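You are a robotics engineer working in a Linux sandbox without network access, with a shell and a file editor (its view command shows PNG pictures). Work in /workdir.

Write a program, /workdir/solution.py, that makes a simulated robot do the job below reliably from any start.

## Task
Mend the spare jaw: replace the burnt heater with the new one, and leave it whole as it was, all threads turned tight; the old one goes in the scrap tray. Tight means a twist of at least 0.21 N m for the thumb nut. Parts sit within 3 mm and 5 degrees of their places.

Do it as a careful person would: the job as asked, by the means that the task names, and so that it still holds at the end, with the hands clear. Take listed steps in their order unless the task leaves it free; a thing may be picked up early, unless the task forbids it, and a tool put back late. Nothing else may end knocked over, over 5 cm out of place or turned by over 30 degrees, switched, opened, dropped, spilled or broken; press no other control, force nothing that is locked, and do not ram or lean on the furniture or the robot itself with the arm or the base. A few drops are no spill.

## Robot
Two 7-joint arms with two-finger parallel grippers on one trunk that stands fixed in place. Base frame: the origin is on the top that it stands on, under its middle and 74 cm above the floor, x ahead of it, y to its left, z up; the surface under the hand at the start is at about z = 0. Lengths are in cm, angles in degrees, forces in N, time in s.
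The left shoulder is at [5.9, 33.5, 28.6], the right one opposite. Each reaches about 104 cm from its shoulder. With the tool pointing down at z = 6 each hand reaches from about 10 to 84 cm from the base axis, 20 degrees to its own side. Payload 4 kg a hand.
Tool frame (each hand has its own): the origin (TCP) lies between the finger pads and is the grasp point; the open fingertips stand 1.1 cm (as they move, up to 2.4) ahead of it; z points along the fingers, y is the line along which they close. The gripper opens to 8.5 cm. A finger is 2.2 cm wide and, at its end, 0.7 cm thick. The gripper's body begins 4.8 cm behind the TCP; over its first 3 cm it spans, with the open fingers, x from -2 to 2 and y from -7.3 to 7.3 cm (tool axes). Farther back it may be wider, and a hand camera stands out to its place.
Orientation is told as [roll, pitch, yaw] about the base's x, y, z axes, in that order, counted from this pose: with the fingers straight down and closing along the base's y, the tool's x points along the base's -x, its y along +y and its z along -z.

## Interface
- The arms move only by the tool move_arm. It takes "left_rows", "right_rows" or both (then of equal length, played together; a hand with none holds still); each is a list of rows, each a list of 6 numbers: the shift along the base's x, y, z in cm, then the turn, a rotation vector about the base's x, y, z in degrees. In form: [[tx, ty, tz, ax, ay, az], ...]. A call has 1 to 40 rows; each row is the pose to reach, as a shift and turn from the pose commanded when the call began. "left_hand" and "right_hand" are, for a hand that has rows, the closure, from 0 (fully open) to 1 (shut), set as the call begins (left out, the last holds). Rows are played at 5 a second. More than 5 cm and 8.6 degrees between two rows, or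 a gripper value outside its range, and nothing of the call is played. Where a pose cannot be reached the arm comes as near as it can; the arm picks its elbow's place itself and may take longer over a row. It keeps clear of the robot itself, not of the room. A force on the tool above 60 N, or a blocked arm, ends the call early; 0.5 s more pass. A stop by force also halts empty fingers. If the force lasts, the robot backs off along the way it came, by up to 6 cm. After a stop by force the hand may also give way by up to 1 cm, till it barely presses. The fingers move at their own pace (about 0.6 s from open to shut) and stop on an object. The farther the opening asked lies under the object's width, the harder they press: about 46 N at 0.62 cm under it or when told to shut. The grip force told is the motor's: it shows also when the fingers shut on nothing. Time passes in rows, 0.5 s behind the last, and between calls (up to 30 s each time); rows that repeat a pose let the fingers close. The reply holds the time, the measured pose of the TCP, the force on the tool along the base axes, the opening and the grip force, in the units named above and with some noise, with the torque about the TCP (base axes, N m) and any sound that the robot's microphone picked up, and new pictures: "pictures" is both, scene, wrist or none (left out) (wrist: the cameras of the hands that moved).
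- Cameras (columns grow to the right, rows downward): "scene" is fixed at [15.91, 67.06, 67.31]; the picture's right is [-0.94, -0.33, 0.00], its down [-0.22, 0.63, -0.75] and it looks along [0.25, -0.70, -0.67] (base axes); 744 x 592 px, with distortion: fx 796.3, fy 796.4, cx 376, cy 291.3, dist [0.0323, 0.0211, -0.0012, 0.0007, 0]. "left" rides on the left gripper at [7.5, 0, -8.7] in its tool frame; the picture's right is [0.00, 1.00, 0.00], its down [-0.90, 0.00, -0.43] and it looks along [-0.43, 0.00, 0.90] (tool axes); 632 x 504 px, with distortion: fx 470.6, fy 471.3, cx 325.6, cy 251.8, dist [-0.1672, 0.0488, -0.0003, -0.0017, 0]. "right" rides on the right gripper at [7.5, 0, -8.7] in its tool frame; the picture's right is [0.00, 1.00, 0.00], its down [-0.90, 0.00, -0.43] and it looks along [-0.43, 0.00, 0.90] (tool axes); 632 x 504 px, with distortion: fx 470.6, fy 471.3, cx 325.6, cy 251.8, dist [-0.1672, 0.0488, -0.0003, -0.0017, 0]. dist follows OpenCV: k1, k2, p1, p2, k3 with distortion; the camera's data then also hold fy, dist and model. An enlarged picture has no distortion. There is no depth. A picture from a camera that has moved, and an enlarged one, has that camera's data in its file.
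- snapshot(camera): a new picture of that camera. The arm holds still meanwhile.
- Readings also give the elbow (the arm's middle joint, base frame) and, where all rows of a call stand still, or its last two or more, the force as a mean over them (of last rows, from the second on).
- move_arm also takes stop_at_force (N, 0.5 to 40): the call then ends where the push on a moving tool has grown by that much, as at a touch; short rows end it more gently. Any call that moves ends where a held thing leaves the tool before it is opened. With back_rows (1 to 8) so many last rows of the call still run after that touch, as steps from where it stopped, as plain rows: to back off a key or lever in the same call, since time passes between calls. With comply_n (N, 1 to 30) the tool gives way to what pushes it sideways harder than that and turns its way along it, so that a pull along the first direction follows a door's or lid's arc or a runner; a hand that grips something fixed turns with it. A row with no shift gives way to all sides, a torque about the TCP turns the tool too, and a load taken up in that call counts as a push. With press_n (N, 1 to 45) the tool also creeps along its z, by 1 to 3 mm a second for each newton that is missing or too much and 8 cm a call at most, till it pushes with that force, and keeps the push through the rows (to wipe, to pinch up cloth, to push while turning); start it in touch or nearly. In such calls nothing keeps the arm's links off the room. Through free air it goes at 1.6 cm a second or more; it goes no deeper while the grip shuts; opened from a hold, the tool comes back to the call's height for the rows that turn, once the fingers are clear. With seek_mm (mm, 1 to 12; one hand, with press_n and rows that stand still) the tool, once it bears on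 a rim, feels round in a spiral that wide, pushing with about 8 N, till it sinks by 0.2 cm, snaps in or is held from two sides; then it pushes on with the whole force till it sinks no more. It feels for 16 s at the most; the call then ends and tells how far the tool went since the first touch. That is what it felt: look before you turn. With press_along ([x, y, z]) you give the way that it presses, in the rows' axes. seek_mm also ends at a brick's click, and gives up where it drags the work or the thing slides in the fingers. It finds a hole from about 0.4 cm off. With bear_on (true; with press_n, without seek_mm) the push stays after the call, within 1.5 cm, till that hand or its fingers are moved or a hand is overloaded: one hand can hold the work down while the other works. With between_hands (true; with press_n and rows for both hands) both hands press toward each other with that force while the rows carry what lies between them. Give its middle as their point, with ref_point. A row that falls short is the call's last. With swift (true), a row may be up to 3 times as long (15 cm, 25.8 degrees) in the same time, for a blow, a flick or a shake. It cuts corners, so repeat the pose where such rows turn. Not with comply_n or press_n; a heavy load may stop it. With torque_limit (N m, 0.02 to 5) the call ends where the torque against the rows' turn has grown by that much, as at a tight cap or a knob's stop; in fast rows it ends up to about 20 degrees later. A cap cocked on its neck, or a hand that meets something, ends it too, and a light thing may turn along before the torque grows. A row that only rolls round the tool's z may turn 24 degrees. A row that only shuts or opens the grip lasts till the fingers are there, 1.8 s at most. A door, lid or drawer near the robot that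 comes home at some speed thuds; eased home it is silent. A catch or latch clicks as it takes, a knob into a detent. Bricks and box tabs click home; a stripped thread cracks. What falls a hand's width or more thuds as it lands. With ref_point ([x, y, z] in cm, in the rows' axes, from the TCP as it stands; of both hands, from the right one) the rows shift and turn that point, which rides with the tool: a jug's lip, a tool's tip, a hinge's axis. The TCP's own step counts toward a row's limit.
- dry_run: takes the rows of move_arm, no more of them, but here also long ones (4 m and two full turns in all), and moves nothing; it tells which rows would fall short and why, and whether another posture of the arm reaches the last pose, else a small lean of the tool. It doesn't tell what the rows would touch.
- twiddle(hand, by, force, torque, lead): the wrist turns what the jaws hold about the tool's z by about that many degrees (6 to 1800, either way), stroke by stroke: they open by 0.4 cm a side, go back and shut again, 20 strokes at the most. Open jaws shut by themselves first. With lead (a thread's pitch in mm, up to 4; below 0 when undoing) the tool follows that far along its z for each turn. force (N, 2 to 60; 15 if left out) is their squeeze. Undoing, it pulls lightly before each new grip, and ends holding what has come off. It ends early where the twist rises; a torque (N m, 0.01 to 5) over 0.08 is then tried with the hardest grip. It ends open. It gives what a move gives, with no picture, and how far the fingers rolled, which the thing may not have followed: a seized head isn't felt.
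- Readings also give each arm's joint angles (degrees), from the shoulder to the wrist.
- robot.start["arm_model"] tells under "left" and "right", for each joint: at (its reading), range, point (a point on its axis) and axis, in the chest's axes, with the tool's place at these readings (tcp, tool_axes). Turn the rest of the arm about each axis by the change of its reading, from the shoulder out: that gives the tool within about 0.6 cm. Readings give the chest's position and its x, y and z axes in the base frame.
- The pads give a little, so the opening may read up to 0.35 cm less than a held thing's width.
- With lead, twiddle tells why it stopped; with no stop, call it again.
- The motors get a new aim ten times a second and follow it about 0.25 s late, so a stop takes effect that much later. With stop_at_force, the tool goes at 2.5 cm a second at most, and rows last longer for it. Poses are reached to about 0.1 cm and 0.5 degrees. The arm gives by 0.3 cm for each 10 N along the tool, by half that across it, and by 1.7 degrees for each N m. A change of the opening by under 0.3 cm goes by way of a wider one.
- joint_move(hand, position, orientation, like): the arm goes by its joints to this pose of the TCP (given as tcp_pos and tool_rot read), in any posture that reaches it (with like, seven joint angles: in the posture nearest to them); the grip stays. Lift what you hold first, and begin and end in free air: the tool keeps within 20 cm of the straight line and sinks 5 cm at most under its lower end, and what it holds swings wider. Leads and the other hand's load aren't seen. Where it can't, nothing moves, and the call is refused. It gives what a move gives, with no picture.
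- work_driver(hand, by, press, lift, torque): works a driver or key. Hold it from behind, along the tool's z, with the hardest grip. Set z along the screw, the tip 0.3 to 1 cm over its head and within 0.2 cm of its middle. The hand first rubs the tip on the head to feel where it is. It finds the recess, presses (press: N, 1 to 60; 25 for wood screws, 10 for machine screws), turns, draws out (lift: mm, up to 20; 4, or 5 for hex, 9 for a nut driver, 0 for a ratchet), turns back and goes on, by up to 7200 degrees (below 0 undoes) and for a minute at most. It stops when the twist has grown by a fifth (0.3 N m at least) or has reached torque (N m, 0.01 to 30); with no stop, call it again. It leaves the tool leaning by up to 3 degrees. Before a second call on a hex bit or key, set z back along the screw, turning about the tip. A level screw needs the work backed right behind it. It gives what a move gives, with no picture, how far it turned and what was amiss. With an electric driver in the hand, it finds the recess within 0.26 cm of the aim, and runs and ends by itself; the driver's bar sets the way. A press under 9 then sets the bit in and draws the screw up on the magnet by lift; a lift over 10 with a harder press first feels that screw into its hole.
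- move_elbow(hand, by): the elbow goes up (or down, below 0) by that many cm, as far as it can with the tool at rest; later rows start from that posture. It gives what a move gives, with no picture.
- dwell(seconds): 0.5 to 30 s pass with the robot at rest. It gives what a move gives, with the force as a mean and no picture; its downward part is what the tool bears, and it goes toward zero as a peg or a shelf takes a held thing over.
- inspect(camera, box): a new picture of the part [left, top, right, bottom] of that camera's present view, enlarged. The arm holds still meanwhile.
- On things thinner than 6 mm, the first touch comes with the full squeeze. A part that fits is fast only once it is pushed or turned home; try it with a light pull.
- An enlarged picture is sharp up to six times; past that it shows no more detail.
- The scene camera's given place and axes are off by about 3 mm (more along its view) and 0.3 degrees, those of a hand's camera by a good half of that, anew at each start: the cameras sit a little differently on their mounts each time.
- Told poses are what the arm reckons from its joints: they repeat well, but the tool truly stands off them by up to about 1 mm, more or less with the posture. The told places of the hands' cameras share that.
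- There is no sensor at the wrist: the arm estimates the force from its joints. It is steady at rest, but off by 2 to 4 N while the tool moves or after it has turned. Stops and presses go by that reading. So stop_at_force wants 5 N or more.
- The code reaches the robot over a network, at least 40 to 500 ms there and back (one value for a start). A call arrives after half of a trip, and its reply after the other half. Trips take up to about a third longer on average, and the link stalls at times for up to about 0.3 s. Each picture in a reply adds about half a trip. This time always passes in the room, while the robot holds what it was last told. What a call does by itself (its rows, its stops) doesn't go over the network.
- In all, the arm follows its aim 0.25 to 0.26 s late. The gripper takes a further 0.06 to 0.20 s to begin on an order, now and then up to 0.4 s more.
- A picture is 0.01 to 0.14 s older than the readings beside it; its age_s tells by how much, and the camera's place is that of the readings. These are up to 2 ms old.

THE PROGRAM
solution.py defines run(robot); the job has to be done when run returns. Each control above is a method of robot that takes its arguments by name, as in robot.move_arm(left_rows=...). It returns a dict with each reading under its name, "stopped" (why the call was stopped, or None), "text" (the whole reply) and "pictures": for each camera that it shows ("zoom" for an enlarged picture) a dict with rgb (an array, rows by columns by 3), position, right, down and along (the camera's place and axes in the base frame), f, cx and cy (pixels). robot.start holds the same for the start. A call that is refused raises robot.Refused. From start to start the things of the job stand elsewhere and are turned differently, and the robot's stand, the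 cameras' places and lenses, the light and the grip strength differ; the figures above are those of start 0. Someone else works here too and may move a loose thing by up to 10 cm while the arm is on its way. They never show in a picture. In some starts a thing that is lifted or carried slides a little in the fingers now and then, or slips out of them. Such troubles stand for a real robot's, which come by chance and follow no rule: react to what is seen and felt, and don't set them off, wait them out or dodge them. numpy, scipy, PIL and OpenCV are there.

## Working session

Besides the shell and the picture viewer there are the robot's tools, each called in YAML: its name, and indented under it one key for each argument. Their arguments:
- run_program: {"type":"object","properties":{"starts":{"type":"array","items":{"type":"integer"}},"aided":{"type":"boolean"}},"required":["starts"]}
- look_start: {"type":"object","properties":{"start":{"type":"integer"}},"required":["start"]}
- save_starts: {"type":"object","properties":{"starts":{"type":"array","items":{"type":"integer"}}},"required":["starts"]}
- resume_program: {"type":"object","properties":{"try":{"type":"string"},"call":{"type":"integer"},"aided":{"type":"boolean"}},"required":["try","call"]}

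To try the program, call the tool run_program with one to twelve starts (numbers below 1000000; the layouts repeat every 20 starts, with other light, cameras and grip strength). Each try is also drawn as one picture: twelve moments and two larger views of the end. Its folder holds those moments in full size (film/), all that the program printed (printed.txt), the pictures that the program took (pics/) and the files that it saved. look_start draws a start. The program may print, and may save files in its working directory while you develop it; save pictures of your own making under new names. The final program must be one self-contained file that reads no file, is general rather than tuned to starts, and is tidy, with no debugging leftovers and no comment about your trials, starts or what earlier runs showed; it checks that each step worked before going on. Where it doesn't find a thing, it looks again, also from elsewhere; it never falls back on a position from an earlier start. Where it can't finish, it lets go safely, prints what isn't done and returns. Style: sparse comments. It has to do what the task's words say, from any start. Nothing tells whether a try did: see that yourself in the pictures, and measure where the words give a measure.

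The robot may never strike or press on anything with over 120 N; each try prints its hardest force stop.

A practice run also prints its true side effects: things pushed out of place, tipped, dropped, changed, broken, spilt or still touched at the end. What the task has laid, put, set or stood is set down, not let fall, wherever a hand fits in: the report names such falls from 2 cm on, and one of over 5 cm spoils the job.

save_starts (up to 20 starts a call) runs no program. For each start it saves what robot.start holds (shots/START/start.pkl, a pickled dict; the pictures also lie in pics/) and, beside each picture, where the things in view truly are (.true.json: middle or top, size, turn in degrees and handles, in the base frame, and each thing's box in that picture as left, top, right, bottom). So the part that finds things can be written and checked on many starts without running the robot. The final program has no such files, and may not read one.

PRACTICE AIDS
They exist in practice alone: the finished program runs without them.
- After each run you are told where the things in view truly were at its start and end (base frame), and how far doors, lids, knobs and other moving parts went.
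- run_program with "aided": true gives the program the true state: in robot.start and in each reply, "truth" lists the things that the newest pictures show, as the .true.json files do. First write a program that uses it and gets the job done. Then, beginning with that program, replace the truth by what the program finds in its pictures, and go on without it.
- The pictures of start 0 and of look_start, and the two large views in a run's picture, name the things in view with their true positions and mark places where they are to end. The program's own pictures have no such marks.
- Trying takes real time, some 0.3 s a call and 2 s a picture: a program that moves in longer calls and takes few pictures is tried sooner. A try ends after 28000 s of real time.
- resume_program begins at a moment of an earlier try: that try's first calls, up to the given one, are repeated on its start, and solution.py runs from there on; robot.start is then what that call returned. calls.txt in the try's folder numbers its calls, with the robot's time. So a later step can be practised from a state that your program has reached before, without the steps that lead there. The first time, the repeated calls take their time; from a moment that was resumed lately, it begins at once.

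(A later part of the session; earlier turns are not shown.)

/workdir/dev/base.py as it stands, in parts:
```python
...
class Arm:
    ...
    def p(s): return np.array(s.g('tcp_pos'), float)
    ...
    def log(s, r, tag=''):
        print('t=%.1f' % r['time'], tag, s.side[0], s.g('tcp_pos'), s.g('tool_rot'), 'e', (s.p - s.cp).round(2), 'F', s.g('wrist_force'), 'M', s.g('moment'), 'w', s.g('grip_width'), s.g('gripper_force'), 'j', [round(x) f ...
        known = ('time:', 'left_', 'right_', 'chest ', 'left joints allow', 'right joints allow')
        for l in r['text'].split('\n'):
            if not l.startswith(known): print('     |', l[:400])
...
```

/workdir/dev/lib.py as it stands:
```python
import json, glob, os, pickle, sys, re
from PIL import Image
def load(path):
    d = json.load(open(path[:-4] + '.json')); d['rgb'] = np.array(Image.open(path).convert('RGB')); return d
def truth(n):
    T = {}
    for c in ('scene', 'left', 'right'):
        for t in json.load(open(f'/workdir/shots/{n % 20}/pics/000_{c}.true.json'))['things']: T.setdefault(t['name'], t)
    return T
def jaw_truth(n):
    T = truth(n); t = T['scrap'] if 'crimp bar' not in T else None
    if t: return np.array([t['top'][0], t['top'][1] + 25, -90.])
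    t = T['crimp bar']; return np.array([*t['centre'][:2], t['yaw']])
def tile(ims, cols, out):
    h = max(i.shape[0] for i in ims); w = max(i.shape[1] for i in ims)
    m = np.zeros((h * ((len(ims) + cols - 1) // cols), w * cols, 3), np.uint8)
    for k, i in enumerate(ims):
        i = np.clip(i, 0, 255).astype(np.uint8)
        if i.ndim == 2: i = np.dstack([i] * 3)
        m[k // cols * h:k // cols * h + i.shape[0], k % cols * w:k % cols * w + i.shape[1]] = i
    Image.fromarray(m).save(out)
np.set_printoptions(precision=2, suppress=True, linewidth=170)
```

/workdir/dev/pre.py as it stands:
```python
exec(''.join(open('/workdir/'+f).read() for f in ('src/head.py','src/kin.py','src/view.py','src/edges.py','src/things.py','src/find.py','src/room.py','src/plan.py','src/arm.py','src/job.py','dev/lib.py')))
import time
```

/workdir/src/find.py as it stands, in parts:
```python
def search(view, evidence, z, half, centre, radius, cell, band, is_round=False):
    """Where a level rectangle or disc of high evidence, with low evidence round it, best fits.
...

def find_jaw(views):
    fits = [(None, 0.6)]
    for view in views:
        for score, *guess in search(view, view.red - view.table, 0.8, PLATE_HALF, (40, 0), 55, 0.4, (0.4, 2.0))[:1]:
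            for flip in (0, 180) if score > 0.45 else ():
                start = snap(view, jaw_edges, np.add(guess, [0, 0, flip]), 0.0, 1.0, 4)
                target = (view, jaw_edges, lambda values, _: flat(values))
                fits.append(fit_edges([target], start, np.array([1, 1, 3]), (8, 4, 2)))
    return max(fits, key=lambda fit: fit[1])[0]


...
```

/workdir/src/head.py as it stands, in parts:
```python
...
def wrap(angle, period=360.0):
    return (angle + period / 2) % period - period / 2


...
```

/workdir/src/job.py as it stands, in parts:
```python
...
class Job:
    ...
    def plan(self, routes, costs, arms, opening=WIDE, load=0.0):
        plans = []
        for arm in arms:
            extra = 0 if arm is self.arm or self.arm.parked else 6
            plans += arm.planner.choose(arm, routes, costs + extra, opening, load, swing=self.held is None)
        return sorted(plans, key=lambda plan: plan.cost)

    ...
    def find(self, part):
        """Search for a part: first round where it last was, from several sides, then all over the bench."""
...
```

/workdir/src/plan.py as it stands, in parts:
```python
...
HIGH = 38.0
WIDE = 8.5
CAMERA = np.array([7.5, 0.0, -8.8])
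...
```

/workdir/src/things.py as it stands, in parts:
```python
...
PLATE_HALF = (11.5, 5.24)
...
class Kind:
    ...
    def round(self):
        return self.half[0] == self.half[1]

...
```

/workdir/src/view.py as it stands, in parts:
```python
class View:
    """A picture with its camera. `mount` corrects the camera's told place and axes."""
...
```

```bash
cd /workdir && sed -n 330,630p runs/011_start310/log.txt | grep -v -e '= plan' -e part_cand -e '= approach' | sed -E "s/ j \[[^]]*\]//; s/snap (right|left) \[.*/snap \1/; s/stopped in row ([0-9]+) \(right hand\): the force on.*/F-stop \1/" | awk 'NR<100 || NR>150' | grep -v "mo r 1[6-9] {'t_hand': 0.56}" | cut -c1-260
```

```text
#210 snap right
  = fit_part crimp bar (36.99 21.93 90.00) -> ([36.99, 22.12, 90.02] 0.93) 
  = sight crimp bar<on the bench [36.99, 22.12, 270.02]> [36.99, 22.13] 12.00 -> True 
#211 t491 mo r 2  [36.97, 22.15, 6.97] [-0.1, 0.0, -90.0] F [0.0, -1.1, 0.4] Mz -0.07 w 4.39 
#212 snap right
  = fit_part crimp bar (36.99 21.92 90.00) -> ([36.97, 22.1, 90.04] 0.92) 
  = sight crimp bar<on the bench [36.97, 22.1, 270.04]> [36.99, 22.12] 12.00 -> True 
#213 t494 mo r 11 {'_force': 9} [36.99, 22.11, 2.78] [-0.1, 0.0, -90.0] F [0.8, -1.3, 1.1] Mz 0.08 w 4.39 
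#214 t496 mo r 1 {'t_hand': 1.0} [36.99, 22.11, 2.82] [0.0, 0.1, -90.0] F [1.2, -1.9, -0.4] Mz 0.01 w 3.0 
#215 t497 mo r 5  [36.93, 22.13, 12.54] [-0.1, 0.0, -90.0] F [-1.3, -0.4, -4.9] Mz -0.08 w 3.0 
#217 t500 mo r 5  [26.59, 10.02, 12.61] [-0.1, 0.0, -90.0] F [1.6, -1.0, -4.6] Mz 0.08 w 3.0 
>> fit crimp bar<in the hand [36.97, 22.1, 270.04]> [26.53, 9.97, 270.05]
#218 snap right
  = fit_held crimp bar [26.59, 10.02, 9.81] -> ([0.0, -0.02, 0.1, 0.62, 0.14] 0.79) 
#219 t502 mo r 1  [26.49, 10.04, 12.59] [0.0, 0.0, -90.0] F [0.9, -1.5, -4.8] Mz 0.01 w 3.0 
#220 t502 mo r 1  [26.52, 10.09, 11.61] [0.0, 0.0, -90.0] F [1.0, -2.2, -4.0] Mz -0.05 w 3.0 
#221 t511 mo r 37 {'_force': 7} [26.53, 10.0, 6.81] [0.0, 0.0, -90.0] F [-0.9, 1.0, -4.1] Mz 0.08 w 3.0 !! F-stop 37
#222 t512 mo r 1 {'t_hand': 0.49} [26.56, 10.04, 6.84] [0.0, 0.1, -90.0] F [0.9, 1.6, -0.5] Mz -0.02 w 4.36 
#223 t513 mo r 1  [26.57, 10.06, 8.32] [0.0, 0.1, -90.0] F [-0.5, 2.3, -0.4] Mz -0.01 w 4.36 
#224 snap right
  = fit_held crimp bar [26.53, 9.97, 4.0] -> ([0.03, 0.02, 0.03, 0.43, -0.01] 0.77) 
#225 t514 mo r 2  [26.53, 10.01, 12.61] [0.0, 0.1, -90.0] F [1.1, 1.6, -0.9] Mz 0.17 w 4.36 
  = verify_seat crimp bar<on the jaw [26.53, 9.97, 270.05]> -> True 
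>> bring spacer sleeve<on the bench [17.18, 20.09, 210.05]> on the jaw
>> pick spacer sleeve<on the bench [17.18, 20.09, 210.05]> on the jaw
#227 t517 mo r 8 {'t_hand': 0.58} [17.17, 20.06, 12.53] [0.2, 0.0, -150.0] F [-1.1, 1.8, -1.7] Mz 0.02 w 3.56 
#228 snap right
  = fit_part spacer sleeve (17.33 20.14 0.00) -> ([17.15, 20.05, -0.0] 0.79) 
  = sight spacer sleeve<on the bench [17.15, 20.05, 210.05]> [17.18, 20.09] 12.00 -> True 
#229 t518 mo r 2  [17.13, 20.05, 7.05] [0.2, 0.0, -149.7] F [0.8, 3.0, -0.1] Mz -0.03 w 3.56 
#230 snap right
  = fit_part spacer sleeve (17.40 20.20 0.00) -> ([17.14, 20.08, 0.0] 0.71) 
  = sight spacer sleeve<on the bench [17.14, 20.08, 210.05]> [17.15, 20.05] 12.00 -> True 
#231 t519 mo r 1  [17.14, 20.04, 7.08] [0.1, 0.0, -149.8] F [0.1, 2.7, -0.5] Mz -0.15 w 3.56 
#232 t522 mo r 11 {'_force': 9} [17.12, 20.02, 2.73] [0.2, 0.0, -149.8] F [-1.0, -1.6, -0.9] Mz 0.18 w 3.56 
#233 t523 mo r 1  [17.12, 20.05, 2.82] [0.1, 0.0, -149.8] F [-1.4, -1.8, -0.5] Mz 0.2 w 3.56 
#234 t524 mo r 1 {'t_hand': 1.0} [17.14, 20.1, 2.83] [0.1, 0.0, -149.8] F [-1.1, -1.0, -2.0] Mz 0.3 w 2.12 
#235 t526 mo r 5  [17.16, 20.1, 12.57] [0.1, 0.0, -149.8] F [-2.0, -0.3, -2.5] Mz 0.2 w 2.12 
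#237 t527 mo r 3  [26.59, 16.16, 12.61] [-0.3, -0.1, -150.1] F [-2.3, -1.1, -0.2] Mz 0.03 w 2.12 
>> fit spacer sleeve<in the hand [17.14, 20.08, 210.05]> [26.52, 16.17, 210.05]
#238 snap right
  = fit_held spacer sleeve [26.58, 16.17, 9.81] -> ([0.17, 0.02, -0.11, 0.42, -0.0] 0.78) 
#239 t528 mo r 1  [26.6, 16.28, 12.57] [-0.2, 0.0, -150.1] F [-0.8, -1.2, 0.9] Mz 0.08 w 2.12 
#240 t529 mo r 1  [26.58, 16.28, 11.59] [-0.2, 0.0, -150.0] F [-2.3, -0.6, -0.4] Mz 0.37 w 2.12 
#241 t535 mo r 24 {'_force': 7} [26.58, 16.24, 8.63] [-0.1, 0.0, -150.1] F [1.4, -0.3, 4.5] Mz -0.02 w 2.12 
#242 t536 mo r 1 {'t_hand': 0.58} [26.58, 16.22, 8.62] [-0.1, 0.0, -150.1] F [1.7, -0.2, -0.5] Mz -0.05 w 3.52 
#243 t537 mo r 1  [26.56, 16.18, 9.85] [-0.2, 0.0, -150.1] F [2.1, -0.5, -1.5] Mz -0.32 w 3.52 
#244 snap right
  = fit_held spacer sleeve [26.52, 16.17, 5.8] -> ([0.02, -0.02, 0.0, 0.71, 0.0] 0.70) 
#245 t538 mo r 1  [26.51, 16.23, 12.6] [0.2, 0.0, -150.0] F [0.6, 0.6, -0.7] Mz -0.26 w 3.52 
  = verify_seat spacer sleeve<on the jaw [26.52, 16.17, 210.05]> -> True 
>> bring spacer sleeve<on the bench [22.99, 26.02, 270.05]> on the jaw
>> pick spacer sleeve<on the bench [22.99, 26.02, 270.05]> on the jaw
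#247 t541 mo r 8 {'t_hand': 0.58} [23.01, 26.05, 12.52] [0.2, -0.4, -90.1] F [2.3, -0.5, -0.7] Mz -0.21 w 3.52 
#248 snap right
  = fit_part spacer sleeve (23.04 26.27 0.00) -> ([23.0, 26.08, 0.0] 0.80) 
  = sight spacer sleeve<on the bench [23.0, 26.08, 270.05]> [22.99, 26.02] 12.00 -> True 
#249 t542 mo r 2  [23.01, 26.13, 7.07] [0.2, -0.1, -89.8] F [0.7, -2.1, 1.3] Mz -0.17 w 3.52 
#250 snap right
  = fit_part spacer sleeve (22.95 26.33 0.00) -> ([23.01, 26.08, 0.0] 0.76) 
  = sight spacer sleeve<on the bench [23.01, 26.08, 270.05]> [23.0, 26.08] 12.00 -> True 
#251 t543 mo r 1  [23.0, 26.07, 7.04] [0.2, -0.1, -89.8] F [2.2, -1.0, -0.2] Mz -0.11 w 3.52 
#252 t546 mo r 11 {'_force': 9} [23.06, 26.01, 2.77] [-0.2, 0.1, -89.8] F [0.0, 0.4, 0.4] Mz -0.09 w 3.52 
#253 t547 mo r 1  [23.05, 26.02, 2.81] [-0.2, 0.2, -89.8] F [-0.4, 0.1, -0.1] Mz -0.08 w 3.52 
#254 t548 mo r 1 {'t_hand': 1.0} [23.05, 26.02, 2.8] [-0.2, 0.2, -89.8] F [0.2, 0.7, -0.3] Mz -0.14 w 2.12 
#255 t550 mo r 5  [23.06, 26.01, 12.59] [-0.2, 0.1, -89.8] F [-0.4, 1.3, 1.1] Mz -0.03 w 2.12 
#257 t553 mo r 12  [26.56, 3.8, 12.6] [0.0, 0.0, -180.0] F [-1.9, 0.6, 1.0] Mz -0.04 w 2.12 
>> fit spacer sleeve<in the hand [23.01, 26.08, 270.05]> [26.53, 3.77, 180.05]
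#258 snap right
  = fit_held spacer sleeve [26.56, 3.8, 9.8] -> ([0.0, 0.08, -0.1, -0.11, 0.0] 0.73) 
#259 t554 mo r 1  [26.38, 3.77, 12.58] [0.1, 0.0, -179.9] F [-0.6, 0.1, 0.2] Mz 0.0 w 2.12 
#260 t555 mo r 1  [26.48, 3.7, 11.54] [0.1, 0.0, -180.0] F [-1.4, 0.8, 1.0] Mz 0.02 w 2.12 
#261 t561 mo r 24 {'_force': 7} [26.4, 3.79, 8.58] [-0.1, 0.0, -179.9] F [-1.4, -0.6, 2.2] Mz 0.15 w 2.12 
#262 t562 mo r 1 {'t_hand': 0.58} [26.39, 3.78, 8.57] [0.1, 0.0, -180.0] F [0.7, -1.1, -2.3] Mz 0.13 w 3.52 
#263 t563 mo r 1  [26.54, 3.76, 9.9] [0.0, 0.0, -180.0] F [-0.3, 0.1, -1.0] Mz -0.03 w 3.52 
#264 snap right
  = fit_held spacer sleeve [26.53, 3.77, 5.8] -> ([-0.01, 0.05, 0.12, 0.02, -0.0] 0.74) 
#265 t564 mo r 1  [26.5, 3.79, 12.64] [0.0, 0.0, -180.0] F [1.0, -0.5, -0.7] Mz -0.01 w 3.52 
  = verify_seat spacer sleeve<on the jaw [26.53, 3.77, 180.05]> -> True 
>> bring thumb nut<on the bench [15.04, 1.99, 210.05]> on the jaw
>> pick thumb nut<on the bench [15.04, 1.99, 210.05]> on the jaw
#267 t566 mo r 4 {'t_hand': 0.51} [15.02, 1.93, 12.56] [0.1, 0.3, -150.1] F [1.1, -0.6, -0.9] Mz -0.26 w 4.12 
#268 snap right
  = fit_part thumb nut (15.17 2.02 0.00) -> ([15.03, 2.01, 0.0] 1.00) 
  = sight thumb nut<on the bench [15.03, 2.01, 210.05]> [15.04, 1.99] 12.00 -> True 
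#269 t567 mo r 2  [15.02, 2.05, 6.72] [0.1, 0.0, -150.3] F [1.4, 0.6, 1.3] Mz 0.02 w 4.12 
#270 snap right
  = fit_part thumb nut (15.16 2.04 0.00) -> ([14.98, 1.99, 0.0] 1.00) 
  = sight thumb nut<on the bench [14.98, 1.99, 210.05]> [15.03, 2.01] 12.00 -> True 
#271 t568 mo r 1  [14.97, 1.98, 6.79] [0.0, 0.2, -149.8] F [0.0, 1.6, -1.3] Mz 0.04 w 4.12 
#272 t571 mo r 11 {'_force': 9} [14.96, 1.98, 2.55] [0.0, 0.1, -149.8] F [0.8, -0.4, 1.3] Mz 0.1 w 4.12 
#273 t572 mo r 1  [14.97, 1.99, 2.58] [0.0, 0.2, -149.8] F [0.1, 0.7, 1.1] Mz 0.01 w 4.12 
#274 t573 mo r 1 {'t_hand': 1.0} [14.97, 1.99, 2.58] [0.0, 0.2, -149.8] F [1.6, -0.8, 2.2] Mz 0.08 w 2.89 
#275 t575 mo r 6  [14.94, 1.99, 12.61] [0.0, -0.1, -149.8] F [-1.0, -0.1, -0.4] Mz -0.14 w 2.89 
#277 t579 mo r 15  [26.53, 16.23, 12.55] [-0.1, 0.0, -30.2] F [0.5, -0.7, 0.7] Mz 0.06 w 2.89 
>> fit thumb nut<in the hand [14.98, 1.99, 210.05]> [26.52, 16.17, 330.05]
#278 snap right
  = fit_held thumb nut [26.53, 16.23, 10.0] -> ([0.08, -0.09, -0.07, -0.13, -0.0] 0.78) 
#279 t580 mo r 1  [26.52, 16.23, 12.56] [0.0, 0.0, -29.9] F [0.8, -0.5, 1.1] Mz -0.05 w 2.89 
  = fit_held thumb nut [26.52, 16.17, 7.4] -> ([-0.12, -0.06, -0.03, -0.0, -0.0] 0.85) 
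#329 t759 mo r 1  [26.51, 16.25, 12.59] [-0.3, -0.6, -177.6] F [-1.8, -0.4, -0.7] Mz 0.06 w 4.2 
  = verify_seat thumb nut<on the jaw [26.52, 16.17, 330.05]> -> True 
>> bring thumb nut<on the bench [7.05, 13.99, 210.05]> on the jaw
>> pick thumb nut<on the bench [7.05, 13.99, 210.05]> on the jaw
#331 t762 mo r 8 {'t_hand': 0.51} [7.08, 13.92, 12.6] [0.4, -0.1, -120.0] F [-0.3, 0.1, -3.7] Mz 0.04 w 4.2 
#332 snap right
  = fit_part thumb nut (7.18 14.02 0.00) -> ([7.06, 13.95, -0.0] 0.98) 
  = sight thumb nut<on the bench [7.06, 13.95, 240.05]> [7.05, 13.99] 12.00 -> True 
#333 t763 mo r 2  [7.02, 13.9, 6.67] [0.1, -0.1, -120.1] F [-0.8, 1.8, -1.8] Mz 0.21 w 4.2 
#334 snap right
  = fit_part thumb nut (7.19 14.08 0.00) -> ([7.06, 13.96, 0.0] 0.95) 
  = sight thumb nut<on the bench [7.06, 13.96, 240.05]> [7.06, 13.95] 12.00 -> True 
#335 t764 mo r 1  [7.07, 13.98, 6.75] [-0.1, 0.1, -120.2] F [-1.7, 0.7, -1.5] Mz 0.1 w 4.2 
#336 t767 mo r 11 {'_force': 9} [7.06, 14.04, 2.51] [-0.1, 0.1, -120.2] F [1.1, -1.2, 0.5] Mz 0.01 w 4.2 
#337 t768 mo r 1  [7.07, 14.05, 2.55] [-0.1, 0.1, -120.2] F [0.6, -1.7, -1.5] Mz 0.0 w 4.2 
#338 t769 mo r 1 {'t_hand': 1.0} [7.07, 14.05, 2.56] [-0.1, 0.1, -120.2] F [1.7, -2.3, -0.9] Mz 0.04 w 2.89 
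#339 t771 mo r 6  [7.12, 13.99, 12.68] [-0.1, 0.2, -120.2] F [-0.6, -1.4, -1.5] Mz 0.04 w 0.0 
#341 t772 mo r 12  [7.22, 13.95, 12.62] [0.1, 0.2, -120.1] F [1.6, 0.3, 0.0] Mz 0.05 w 0.0 !! stopped in row 1 (right hand): the held thing left the tool; the commanded pose is now the measured one
thumb nut: it left the fingers
>> back_off
#342 t773 mo r 1  [7.08, 13.96, 12.6] [0.0, 0.1, -120.1] F [1.1, 1.2, 0.2] Mz -0.05 w 0.0 
>> pick thumb nut<lost [7.06, 13.96, 240.05]> on the jaw
>> find thumb nut<lost [7.06, 13.96, 240.05]>
#344 t775 mo r 6 {'t_hand': 0.01} [11.36, 15.54, 22.84] [-0.2, 0.1, -160.3] F [0.1, -0.1, 0.3] Mz 0.08 w 8.4 
#345 snap right
  = fit_part thumb nut (8.49 15.89 0.00) -> ([8.35, 15.91, 0.0] 1.00) 
  = sight thumb nut<on the bench [8.35, 15.91, 240.05]> [7.06, 13.96] 19.00 -> True 
#347 t778 mo r 3 {'t_hand': 0.51} [8.26, 15.94, 12.63] [0.0, -0.1, -149.9] F [0.0, -0.3, 1.2] Mz 0.13 w 4.12 
#348 snap right
  = fit_part thumb nut (8.38 15.94 0.00) -> ([8.26, 15.91, 0.0] 1.00) 
  = sight thumb nut<on the bench [8.26, 15.91, 210.05]> [8.35, 15.91] 12.00 -> True 
#349 t779 mo r 2  [8.19, 15.97, 6.73] [0.1, -0.1, -150.0] F [-0.5, -0.5, -0.1] Mz -0.01 w 4.12 
#350 snap right
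  = fit_part thumb nut (8.39 15.94 0.00) -> ([8.27, 15.91, 0.0] 1.00) 
  = sight thumb nut<on the bench [8.27, 15.91, 210.05]> [8.26, 15.91] 12.00 -> True 
#351 t780 mo r 1  [8.19, 15.95, 6.77] [0.0, -0.1, -149.9] F [-1.3, 0.1, -1.4] Mz 0.01 w 4.12 
#352 t783 mo r 11 {'_force': 9} [8.25, 15.93, 2.48] [0.1, -0.1, -149.9] F [1.3, -0.5, 1.0] Mz 0.05 w 4.12 
#353 t784 mo r 1 {'t_hand': 1.0} [8.25, 15.94, 2.51] [0.0, -0.1, -149.9] F [0.9, -1.2, 1.5] Mz -0.02 w 2.89 
#354 t786 mo r 6  [8.24, 15.89, 12.58] [0.0, -0.1, -149.9] F [1.6, -0.6, 0.2] Mz -0.03 w 2.89 
#356 t790 mo r 15  [26.46, 3.77, 12.55] [0.0, 0.0, -30.1] F [3.5, -0.5, 1.6] Mz -0.15 w 2.89 
>> fit thumb nut<in the hand [8.27, 15.91, 210.05]> [26.53, 3.77, 330.05]
#357 snap right
  = fit_held thumb nut [26.46, 3.77, 10.0] -> ([0.13, -0.06, -0.05, -0.38, 0.0] 0.74) 
#358 t791 mo r 1  [26.45, 3.8, 12.57] [0.0, 0.0, -30.2] F [2.2, -0.1, 2.0] Mz -0.15 w 2.89 
#359 t792 mo r 1  [26.46, 3.82, 11.35] [0.0, 0.0, -29.7] F [2.6, -0.3, 2.1] Mz 0.09 w 2.89 
#360 t794 mo r 12 {'_force': 6} [26.59, 3.82, 10.69] [0.0, -0.1, -29.8] F [1.3, -1.2, -1.5] Mz 0.0 w 2.89 !! F-stop 11
#361 t796 mo r 6 {'_force': 6} [26.59, 3.82, 10.69] [0.1, -0.1, -29.7] F [1.7, 0.4, 0.8] Mz 0.0 w 2.89 !! F-stop 4
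#362 t800 mo r 16  [26.46, 3.86, 10.6] [0.0, -0.2, 154.0] F [-2.1, -1.1, 4.2] Mz 0.18 w 2.89 
#363 t801 mo r 3  [26.46, 3.86, 10.61] [0.0, -0.2, 154.0] F [-0.4, 2.8, -10.6] Mz 0.13 w 2.89 
#364 t802 mo r 3  [26.46, 3.86, 10.6] [0.0, -0.2, 154.1] F [-2.5, -0.3, 1.6] Mz 0.16 w 2.89 
  = is_caught 0.60 -> True 
>> tighten thumb nut<in the hand [8.27, 15.91, 210.05]> [26.53, 3.77, 330.05]
#365 t804 mo r 1 {'t_hand': 0.51} [26.45, 3.86, 10.42] [0.0, -0.2, 154.1] F [-2.0, -1.0, -0.5] Mz 0.24 w 4.16 
#367 t809 mo r 1 {'t_hand': 1.0} [26.57, 3.81, 10.63] [0.0, -0.1, -29.7] F [0.9, 2.5, 0.5] Mz -0.12 w 2.89 
#368 t814 mo r 16 {'_limit': 0.25} [26.45, 3.86, 10.55] [-0.1, 0.0, 153.8] F [-2.2, -0.5, -1.0] Mz 0.24 w 2.89 !! stopped in row 16 (right hand): the torque grew by the amount asked; the commanded pose is now the measured one
#369 t822 tw r 0 {'by': 90, 'force': 30, 'lead': 1.25, 'torque': 0.35} [26.53, 3.87, 10.52] [0.0, -0.1, 63.8] F [-1.8, -1.3, 0.4] Mz -0.11 w 4.24 !! fingers rolled: 90.0 | strokes: 2
#370 t828 mo r 27 {'t_hand': 0.56} [26.54, 3.74, 10.53] [-0.1, 0.0, -29.7] F [-1.4, -0.8, -0.2] Mz 0.12 w 3.76 
#371 t829 mo r 1 {'t_hand': 1.0} [26.54, 3.82, 10.57] [-0.1, 0.0, -29.7] F [-0.1, 0.2, -0.7] Mz 0.03 w 2.89 
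#372 t833 mo r 16 {'_limit': 0.25} [26.47, 3.84, 10.48] [-0.3, -0.1, 154.0] F [-2.2, 1.6, 0.0] Mz 0.15 w 2.89 
#374 t839 mo r 1 {'t_hand': 1.0} [26.56, 3.82, 10.48] [0.1, -0.2, -30.1] F [0.4, 3.0, 0.9] Mz 0.18 w 2.89 
#375 t843 mo r 16 {'_limit': 0.25} [26.44, 3.86, 10.39] [-0.2, 0.0, 153.9] F [-1.3, 0.8, -1.5] Mz -0.03 w 2.89 
#377 t849 mo r 1 {'t_hand': 1.0} [26.58, 3.8, 10.46] [0.1, -0.2, -29.8] F [0.2, 0.7, 1.4] Mz -0.28 w 2.89 
#378 t852 mo r 16 {'_limit': 0.25} [26.47, 3.79, 10.43] [0.0, 0.0, -139.8] F [-1.5, 1.7, -3.0] Mz 0.12 w 2.89 !! stopped in row 12 (right hand): the torque grew by the amount asked; the commanded pose is now the measured one
#379 t859 tw r 0 {'by': 90, 'force': 30, 'lead': 1.25, 'torque': 0.35} [26.47, 3.9, 10.38] [0.2, -0.2, 130.5] F [0.4, 0.2, -3.7] Mz 0.06 w 4.24 !! fingers rolled: 90.0 | strokes: 2
#380 t864 mo r 21 {'t_hand': 0.56} [26.57, 3.66, 10.42] [-0.1, 0.4, -30.0] F [3.3, 0.0, -1.2] Mz 0.02 w 3.72 
#381 t865 mo r 1 {'t_hand': 1.0} [26.58, 3.78, 10.41] [0.1, 0.3, -29.9] F [1.8, 4.1, -1.5] Mz 0.02 w 2.83 
#382 t867 mo r 16 {'_limit': 0.25} [26.51, 3.73, 10.43] [-0.1, 0.2, -75.4] F [1.4, -0.8, 0.4] Mz 0.17 w 2.83 !! stopped in row 5 (right hand): the torque grew by the amount asked; the commanded pose is now the measured one
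#383 t874 tw r 0 {'by': 90, 'force': 30, 'lead': 1.25, 'torque': 0.35} [26.43, 3.82, 10.38] [-0.3, 0.1, -165.5] F [-0.6, -2.8, 0.3] Mz 0.12 w 4.2 !! fingers rolled: 90.0 | strokes: 2
#385 t879 mo r 1 {'t_hand': 1.0} [26.63, 3.77, 10.34] [0.0, -0.4, -29.7] F [1.1, -1.8, 1.4] Mz 0.01 w 2.89 
#386 t882 mo r 16 {'_limit': 0.25} [26.43, 3.73, 10.29] [-0.2, -0.3, -120.9] F [-2.5, -1.3, -1.8] Mz 0.25 w 2.89 !! stopped in row 10 (right hand): the torque grew by the amount asked; the commanded pose is now the measured one
#387 t889 tw r 0 {'by': 90, 'force': 30, 'lead': 1.25, 'torque': 0.35} [26.4, 3.9, 10.24] [0.4, -0.3, 148.8] F [-0.8, 0.7, -2.7] Mz 0.21 w 4.24 !! fingers rolled: 90.0 | strokes: 2
#388 t894 mo r 20 {'t_hand': 0.56} [26.53, 3.7, 10.32] [0.0, 0.1, -29.6] F [1.9, 0.1, -0.5] Mz -0.02 w 3.76 
#389 t895 mo r 1 {'t_hand': 1.0} [26.59, 3.79, 10.3] [0.1, 0.2, -29.7] F [0.4, 1.4, -0.1] Mz 0.03 w 2.89 
#390 t897 mo r 16 {'_limit': 0.25} [26.51, 3.72, 10.3] [-0.1, 0.3, -97.5] F [1.7, 2.0, -0.7] Mz 0.07 w 2.89 !! stopped in row 7 (right hand): the torque grew by the amount asked; the commanded pose is now the measured one
#391 t904 tw r 0 {'by': 90, 'force': 30, 'lead': 1.25, 'torque': 0.35} [26.4, 3.86, 10.26] [-0.2, 0.0, 172.5] F [0.6, 1.4, -1.6] Mz 0.07 w 4.28 !! fingers rolled: 90.0 | strokes: 2
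#393 t910 mo r 1 {'t_hand': 1.0} [26.58, 3.79, 10.19] [0.2, 0.0, -29.6] F [2.9, 4.2, 0.1] Mz 0.0 w 2.89 
#394 t915 mo r 16 {'_limit': 0.25} [26.44, 3.87, 10.11] [-0.1, -0.2, 154.2] F [-5.1, 3.1, -1.8] Mz 0.23 w 2.89 
#396 t921 mo r 1 {'t_hand': 1.0} [26.61, 3.8, 10.09] [-0.1, -0.1, -29.5] F [0.5, 1.5, -0.9] Mz -0.06 w 2.89 
#397 t923 mo r 16 {'_limit': 0.25} [26.58, 3.77, 10.08] [-0.1, 0.0, -53.6] F [0.5, 1.2, 1.7] Mz 0.13 w 2.89 !! stopped in row 3 (right hand): the torque grew by the amount asked; the commanded pose is now the measured one
#398 t930 tw r 0 {'by': 90, 'force': 30, 'lead': 1.25, 'torque': 0.35} [26.44, 3.78, 10.06] [-0.2, 0.0, -143.7] F [-2.0, 0.3, -0.3] Mz 0.24 w 4.24 !! fingers rolled: 90.0 | strokes: 2
#399 t933 mo r 14 {'t_hand': 0.56} [26.57, 3.77, 10.05] [0.3, -0.1, -29.9] F [-1.3, 1.4, 1.0] Mz 0.3 w 3.76 
#400 t934 mo r 1 {'t_hand': 1.0} [26.58, 3.8, 10.07] [0.1, -0.1, -30.0] F [1.9, 3.2, 0.4] Mz 0.17 w 2.89 
#401 t938 mo r 16 {'_limit': 0.25} [26.45, 3.84, 10.0] [0.0, -0.2, 154.0] F [-3.4, 0.5, -1.1] Mz -0.12 w 2.89 
#403 t944 mo r 1 {'t_hand': 1.0} [26.49, 3.85, 10.12] [0.4, -0.2, -30.0] F [-1.8, 0.5, 1.8] Mz -0.1 w 2.89 
#404 t949 mo r 16 {'_limit': 0.25} [26.5, 3.85, 10.04] [0.0, -0.2, -163.0] F [-1.1, 0.2, 1.2] Mz 0.15 w 2.89 !! stopped in row 13 (right hand): the torque grew by the amount asked; the commanded pose is now the measured one
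#405 t957 tw r 0 {'by': 90, 'force': 30, 'lead': 1.25, 'torque': 0.35} [26.5, 3.84, 10.0] [0.0, 0.0, 106.8] F [-0.2, -0.7, 0.4] Mz 0.11 w 4.24 !! fingers rolled: 90.0 | strokes: 2
#406 t962 mo r 23 {'t_hand': 0.56} [26.56, 3.75, 9.98] [0.1, 0.0, -30.1] F [0.0, 1.4, 2.5] Mz 0.21 w 3.72 
#407 t963 mo r 1 {'t_hand': 1.0} [26.56, 3.8, 10.0] [0.3, 0.0, -29.9] F [1.6, 0.1, 2.1] Mz 0.19 w 2.89 
#408 t964 mo r 16 {'_limit': 0.25} [26.55, 3.78, 9.96] [0.1, 0.0, -54.1] F [-1.3, 0.3, 3.2] Mz -0.24 w 2.89 !! stopped in row 4 (right hand): the torque grew by the amount asked; the commanded pose is now the measured one
#409 t977 tw r 0 {'by': 90, 'force': 30, 'lead': 1.25, 'torque': 0.35} [26.52, 3.78, 9.94] [0.0, 0.0, -77.2] F [-1.2, 1.2, -1.4] Mz -0.08 w 4.28 !! fingers rolled: 8.0 | strokes: 2 | stopped: the twist at the wrist rose to the torque asked for
#410 t978 mo r 1  [26.51, 3.76, 11.47] [0.0, 0.1, -77.2] F [-0.2, 0.6, 0.2] Mz -0.09 w 4.28 
#411 snap right
  = fit_held thumb nut [26.53, 3.77, 7.4] -> ([0.02, -0.07, -0.0, -0.19, 0.0] 0.86) 
#412 t979 mo r 1  [26.48, 3.74, 12.57] [0.0, 0.0, -77.2] F [-1.2, 0.1, -0.3] Mz 0.13 w 4.28 
  = verify_seat thumb nut<on the jaw [26.53, 3.77, 330.05]> -> True 
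>> back_off
#413 t980 mo r 1 {'t_hand': 0.36} [26.51, 3.76, 12.6] [0.0, 0.0, -77.2] F [-1.3, 0.5, -0.6] Mz 0.17 w 5.4 
#414 t981 mo r 1  [26.5, 3.76, 12.6] [0.0, 0.0, -77.2] F [-1.7, 0.3, -0.7] Mz 0.18 w 5.4 
#415 t982 mo r 1  [26.51, 3.76, 12.6] [0.0, 0.0, -77.2] F [-1.6, 0.2, -0.3] Mz 0.2 w 5.4 
#416 t984 mo r 7  [30.17, 1.47, 37.97] [0.1, 0.2, -77.2] F [-2.0, -0.5, -0.7] Mz -0.08 w 5.4 
#417 t987 jo r 0  [45.44, -32.87, 73.17] [64.8, 0.2, -89.9] F [-1.5, 0.7, -0.2] Mz 0.1 w 5.4 
The jaw is mended.
CPU 25
```

```bash
cd /workdir && grep -h -e '= calibrate' -e '= find_jaw' runs/011_*/log.txt | sed -E 's/\(\(\..*\)\) //' | cut -c1-200; grep -o "('thumb [^)]*)" runs/011_start310/log.txt | tail -8; ls runs/011_start302/pics | head -30; cat runs/011_start302/calls.txt | head -40 | cut -c1-150
```

```text
  = find_jaw 4 -> [31.21, -5.18, 269.83] (4.7s)
  = calibrate 4 [31.21, -5.18, 269.83] -> ([31.53, -4.92, 270.0] [0.32, -0.2, -0.23, -0.03, 0.0, 0.22] 0.80) (0.6s)
  = find_jaw 4 -> [26.27, 5.08, 269.93] (5.1s)
  = calibrate 4 [26.27, 5.08, 269.93] -> ([26.54, 5.06, 270.18] [-0.1, -0.1, 0.06, -0.17, -0.14, 0.15] 0.82) (0.7s)
  = find_jaw 4 -> [32.65, -0.03, 270.04] (4.5s)
  = calibrate 4 [32.65, -0.03, 270.04] -> ([33.38, -0.05, 269.51] [0.01, -0.49, 0.24, 0.39, 0.17, -0.39] 0.26) (0.6s)
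  = calibrate 4 [32.65, -0.03, 270.04] -> ([33.38, 0.01, 269.92] [-0.08, -0.16, 0.33, -0.01, -0.07, 0.01] 0.32) (0.8s)
  = find_jaw 4 -> [55.16, -3.35, -0.16] (2.9s)
  = calibrate 4 [55.16, -3.35, -0.16] -> ([55.02, -3.43, -0.03] [-0.05, 0.14, 0.12, 0.04, 0.02, 0.21] 0.82) (0.6s)
  = find_jaw 4 -> [22.29, -0.57, 269.89] (4.1s)
  = calibrate 4 [22.29, -0.57, 269.89] -> ([21.57, -0.1, 270.22] [-0.03, -0.17, 0.12, -0.1, -0.06, -0.09] 0.88) 
  = find_jaw 4 -> [26.68, 10.82, 269.95] (4.4s)
  = calibrate 4 [26.68, 10.82, 269.95] -> ([26.53, 9.97, 270.05] [0.21, 0.11, 0.39, -0.2, -0.13, 0.08] 0.82) (0.6s)
  = find_jaw 4 -> [26.44, 5.05, 269.86] (3.8s)
  = calibrate 4 [26.44, 5.05, 269.86] -> ([26.44, 4.98, 270.06] [-0.1, 0.23, 0.04, -0.25, -0.23, 0.12] 0.81) (0.7s)
  = find_jaw 4 -> [26.68, 0.0, 269.85] (2.8s)
  = calibrate 4 [26.68, 0.0, 269.85] -> ([26.48, 0.03, 269.96] [0.19, -0.07, -0.16, 0.06, -0.14, -0.11] 0.87) (0.5s)
  = find_jaw 4 -> [55.18, -3.35, 0.03] (3.3s)
  = calibrate 4 [55.18, -3.35, 0.03] -> ([55.01, -3.44, 0.01] [-0.01, -0.12, -0.25, 0.09, -0.18, 0.25] 0.93) 
  = find_jaw 4 -> [26.57, -0.04, 270.03] (3.9s)
  = calibrate 4 [26.57, -0.04, 270.03] -> ([26.51, -0.1, 270.03] [0.07, -0.19, 0.51, 0.15, -0.18, 0.06] 0.87) (0.6s)
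  = find_jaw 4 -> [21.03, -11.07, 269.87] (4.7s)
  = calibrate 4 [21.03, -11.07, 269.87] -> ([21.56, -11.61, 270.01] [0.1, 0.05, 0.04, -0.05, -0.01, -0.05] 0.69) (0.7s)
  = calibrate 4 [21.03, -11.07, 269.87] -> ([21.54, -11.63, 270.09] [0.09, 0.07, 0.07, -0.09, -0.05, 0.05] 0.68) (0.5s)
  = find_jaw 4 -> [26.47, -5.24, 269.8] (4.0s)
  = calibrate 4 [26.47, -5.24, 269.8] -> ([26.5, -5.0, 269.95] [0.24, -0.09, 0.16, 0.22, -0.14, 0.0] 0.89) (0.6s)
('thumb ', [26.5, 16.2, 8.2], 32.0, 0)
('thumb ', [8.3, 16.0, 0.8], -110.0, 0)
('thumb ', [26.5, 16.2, 8.2], 32.0, 0)
('thumb ', [8.3, 16.0, 0.8], -110.0, 0)
('thumb ', [26.5, 16.2, 8.2], 32.0, 0)
('thumb ', [26.4, 3.8, 10.9], 10.0, 0)
('thumb ', [26.5, 16.2, 8.2], 32.0, 0)
('thumb ', [26.5, 3.8, 8.2], -16.0, 0)
000_left.json
000_left.png
000_right.json
000_right.png
000_scene.json
000_scene.png
006_scene.json
006_scene.png
010_right.json
010_right.png
014_right.json
014_right.png
018_right.json
018_right.png
026_left.json
026_left.png
029_left.json
029_left.png
033_left.json
033_left.png
036_left.json
036_left.png
045_left.json
045_left.png
048_left.json
048_left.png
052_left.json
052_left.png
056_left.json
056_left.png
1 1.1 s move_arm
2 2.3 s move_arm
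3 6.5 s joint_move
4 10.7 s joint_move
5 10.8 s snapshot
6 14.8 s joint_move
7 14.9 s dry_run
8 15.8 s move_arm
9 16.0 s snapshot
10 16.5 s dry_run
11 19.7 s move_arm
12 19.8 s snapshot
13 20.3 s dry_run
14 23.4 s move_arm
15 23.5 s snapshot
16 23.9 s dry_run
17 43.4 s joint_move
18 47.4 s joint_move
19 47.6 s dry_run
20 49.0 s move_arm
21 49.2 s snapshot
22 49.6 s dry_run
23 51.7 s move_arm
24 51.9 s snapshot
25 52.4 s dry_run
26 55.5 s move_arm
27 55.6 s snapshot
28 56.1 s dry_run
29 59.0 s move_arm
30 59.2 s snapshot
31 60.2 s dry_run
32 61.0 s move_arm
33 62.3 s move_arm
34 71.8 s joint_move
35 72.0 s dry_run
36 73.5 s move_arm
37 73.7 s snapshot
38 74.2 s dry_run
39 76.6 s move_arm
40 76.8 s snapshot
```

```bash
cd /workdir
python - <<'E'
import re
def sub(f,a,b,n=1):
    s=open(f).read(); assert s.count(a)>=1,(f,a); open(f,'w').write(s.replace(a,b) if n==0 else s.replace(a,b,n))
sub('src/find.py','''def find_jaw(views):
    fits = [(None, 0.6)]
    for view in views:
        for score, *guess in search(view, view.red - view.table, 0.8, PLATE_HALF, (40, 0), 55, 0.4, (0.4, 2.0))[:1]:
''','''def find_jaw(views, centre=(40, 0), radius=55):
    fits = [(None, 0.6)]
    for view in views:
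        for score, *guess in search(view, view.red - view.table, 0.8, PLATE_HALF, centre, radius, 0.4, (0.4, 2.0))[:1]:
''')
sub('src/plan.py','WIDE = 8.5','WIDE = 8.6')
E
cat > dev/t_cal.py <<'E'
exec(open('/workdir/dev/pre.py').read())
for d in sorted(glob.glob('/workdir/runs/011_*')):
    n=int(d.split('start')[1]); L=open(d+'/log.txt').read()
    files=sorted(f for f in glob.glob(d+'/pics/*.png') if 'scene' not in f and '/000' not in f)
    pics=[load(f) for f in files[:12]]
    pics=[p for p in pics if p['position'][2]<44][:4]
    views=[View(p,None,8.4) for p in pics]
    J=jaw_truth(n); t=time.time()
    fs=[find_jaw([v],J[:2]+1,12) for v in views]
    print(n,[None if f is None else np.round(np.r_[f[:2]-J[:2],wrap(f[2]-J[2])],2).tolist() for f in fs],'%.1f'%(time.time()-t))
E
OMP_NUM_THREADS=1 python dev/t_cal.py
```

```text
300 [[0.22, 0.43, -0.19], [-0.22, 0.43, -0.06], [-0.32, -0.14, -0.22], [0.19, -0.29, -0.18]] 4.0
301 [[-0.07, 0.2, 0.0], [-0.24, 0.06, -0.07], [0.07, -0.09, -0.01], [0.27, 0.05, 0.04]] 4.7
302 [[0.11, -0.04, -0.1], [-0.01, 0.09, -0.22], [-0.19, -0.16, -0.09], [-0.03, -0.03, -0.05]] 3.7
304 [[-0.04, -0.12, -0.16], [0.17, -0.1, -0.19], [0.1, 0.2, -0.24], [-0.15, 0.24, -0.26]] 3.5
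305 [[0.28, -0.16, 0.33], [0.22, 0.01, 0.27], [-0.15, -0.07, 0.31], [-0.1, -0.1, 0.19]] 3.5
310 [None, [-0.03, 0.34, -0.09], [-0.3, 0.1, -0.05], [0.03, -0.22, -0.13]] 3.7
311 [[0.03, -0.06, -0.08], [-0.07, 0.05, -0.09], [-0.07, 0.09, -0.16], [-0.15, -0.08, -0.14]] 3.8
313 [[0.11, -0.22, 0.05], [0.27, -0.06, 0.02], [0.05, 0.31, -0.32], [-0.29, 0.2, 0.07]] 3.3
314 [[0.21, 0.05, -0.25], [0.12, 0.12, -0.28], [-0.15, 0.18, -0.31], None] 4.1
315 [[0.06, -0.43, 0.05], [0.15, -0.31, -0.2], [-0.02, -0.13, 0.16], None] 3.2
317 [[0.03, -0.09, 0.07], [0.13, -0.05, 0.05], [0.15, 0.07, 0.08], [-0.01, 0.14, 0.04]] 2.8
318 [[-0.06, -0.36, -0.03], [0.25, -0.25, -0.12], [0.2, 0.14, -0.11], [-0.22, 0.31, -0.05]] 3.0
```

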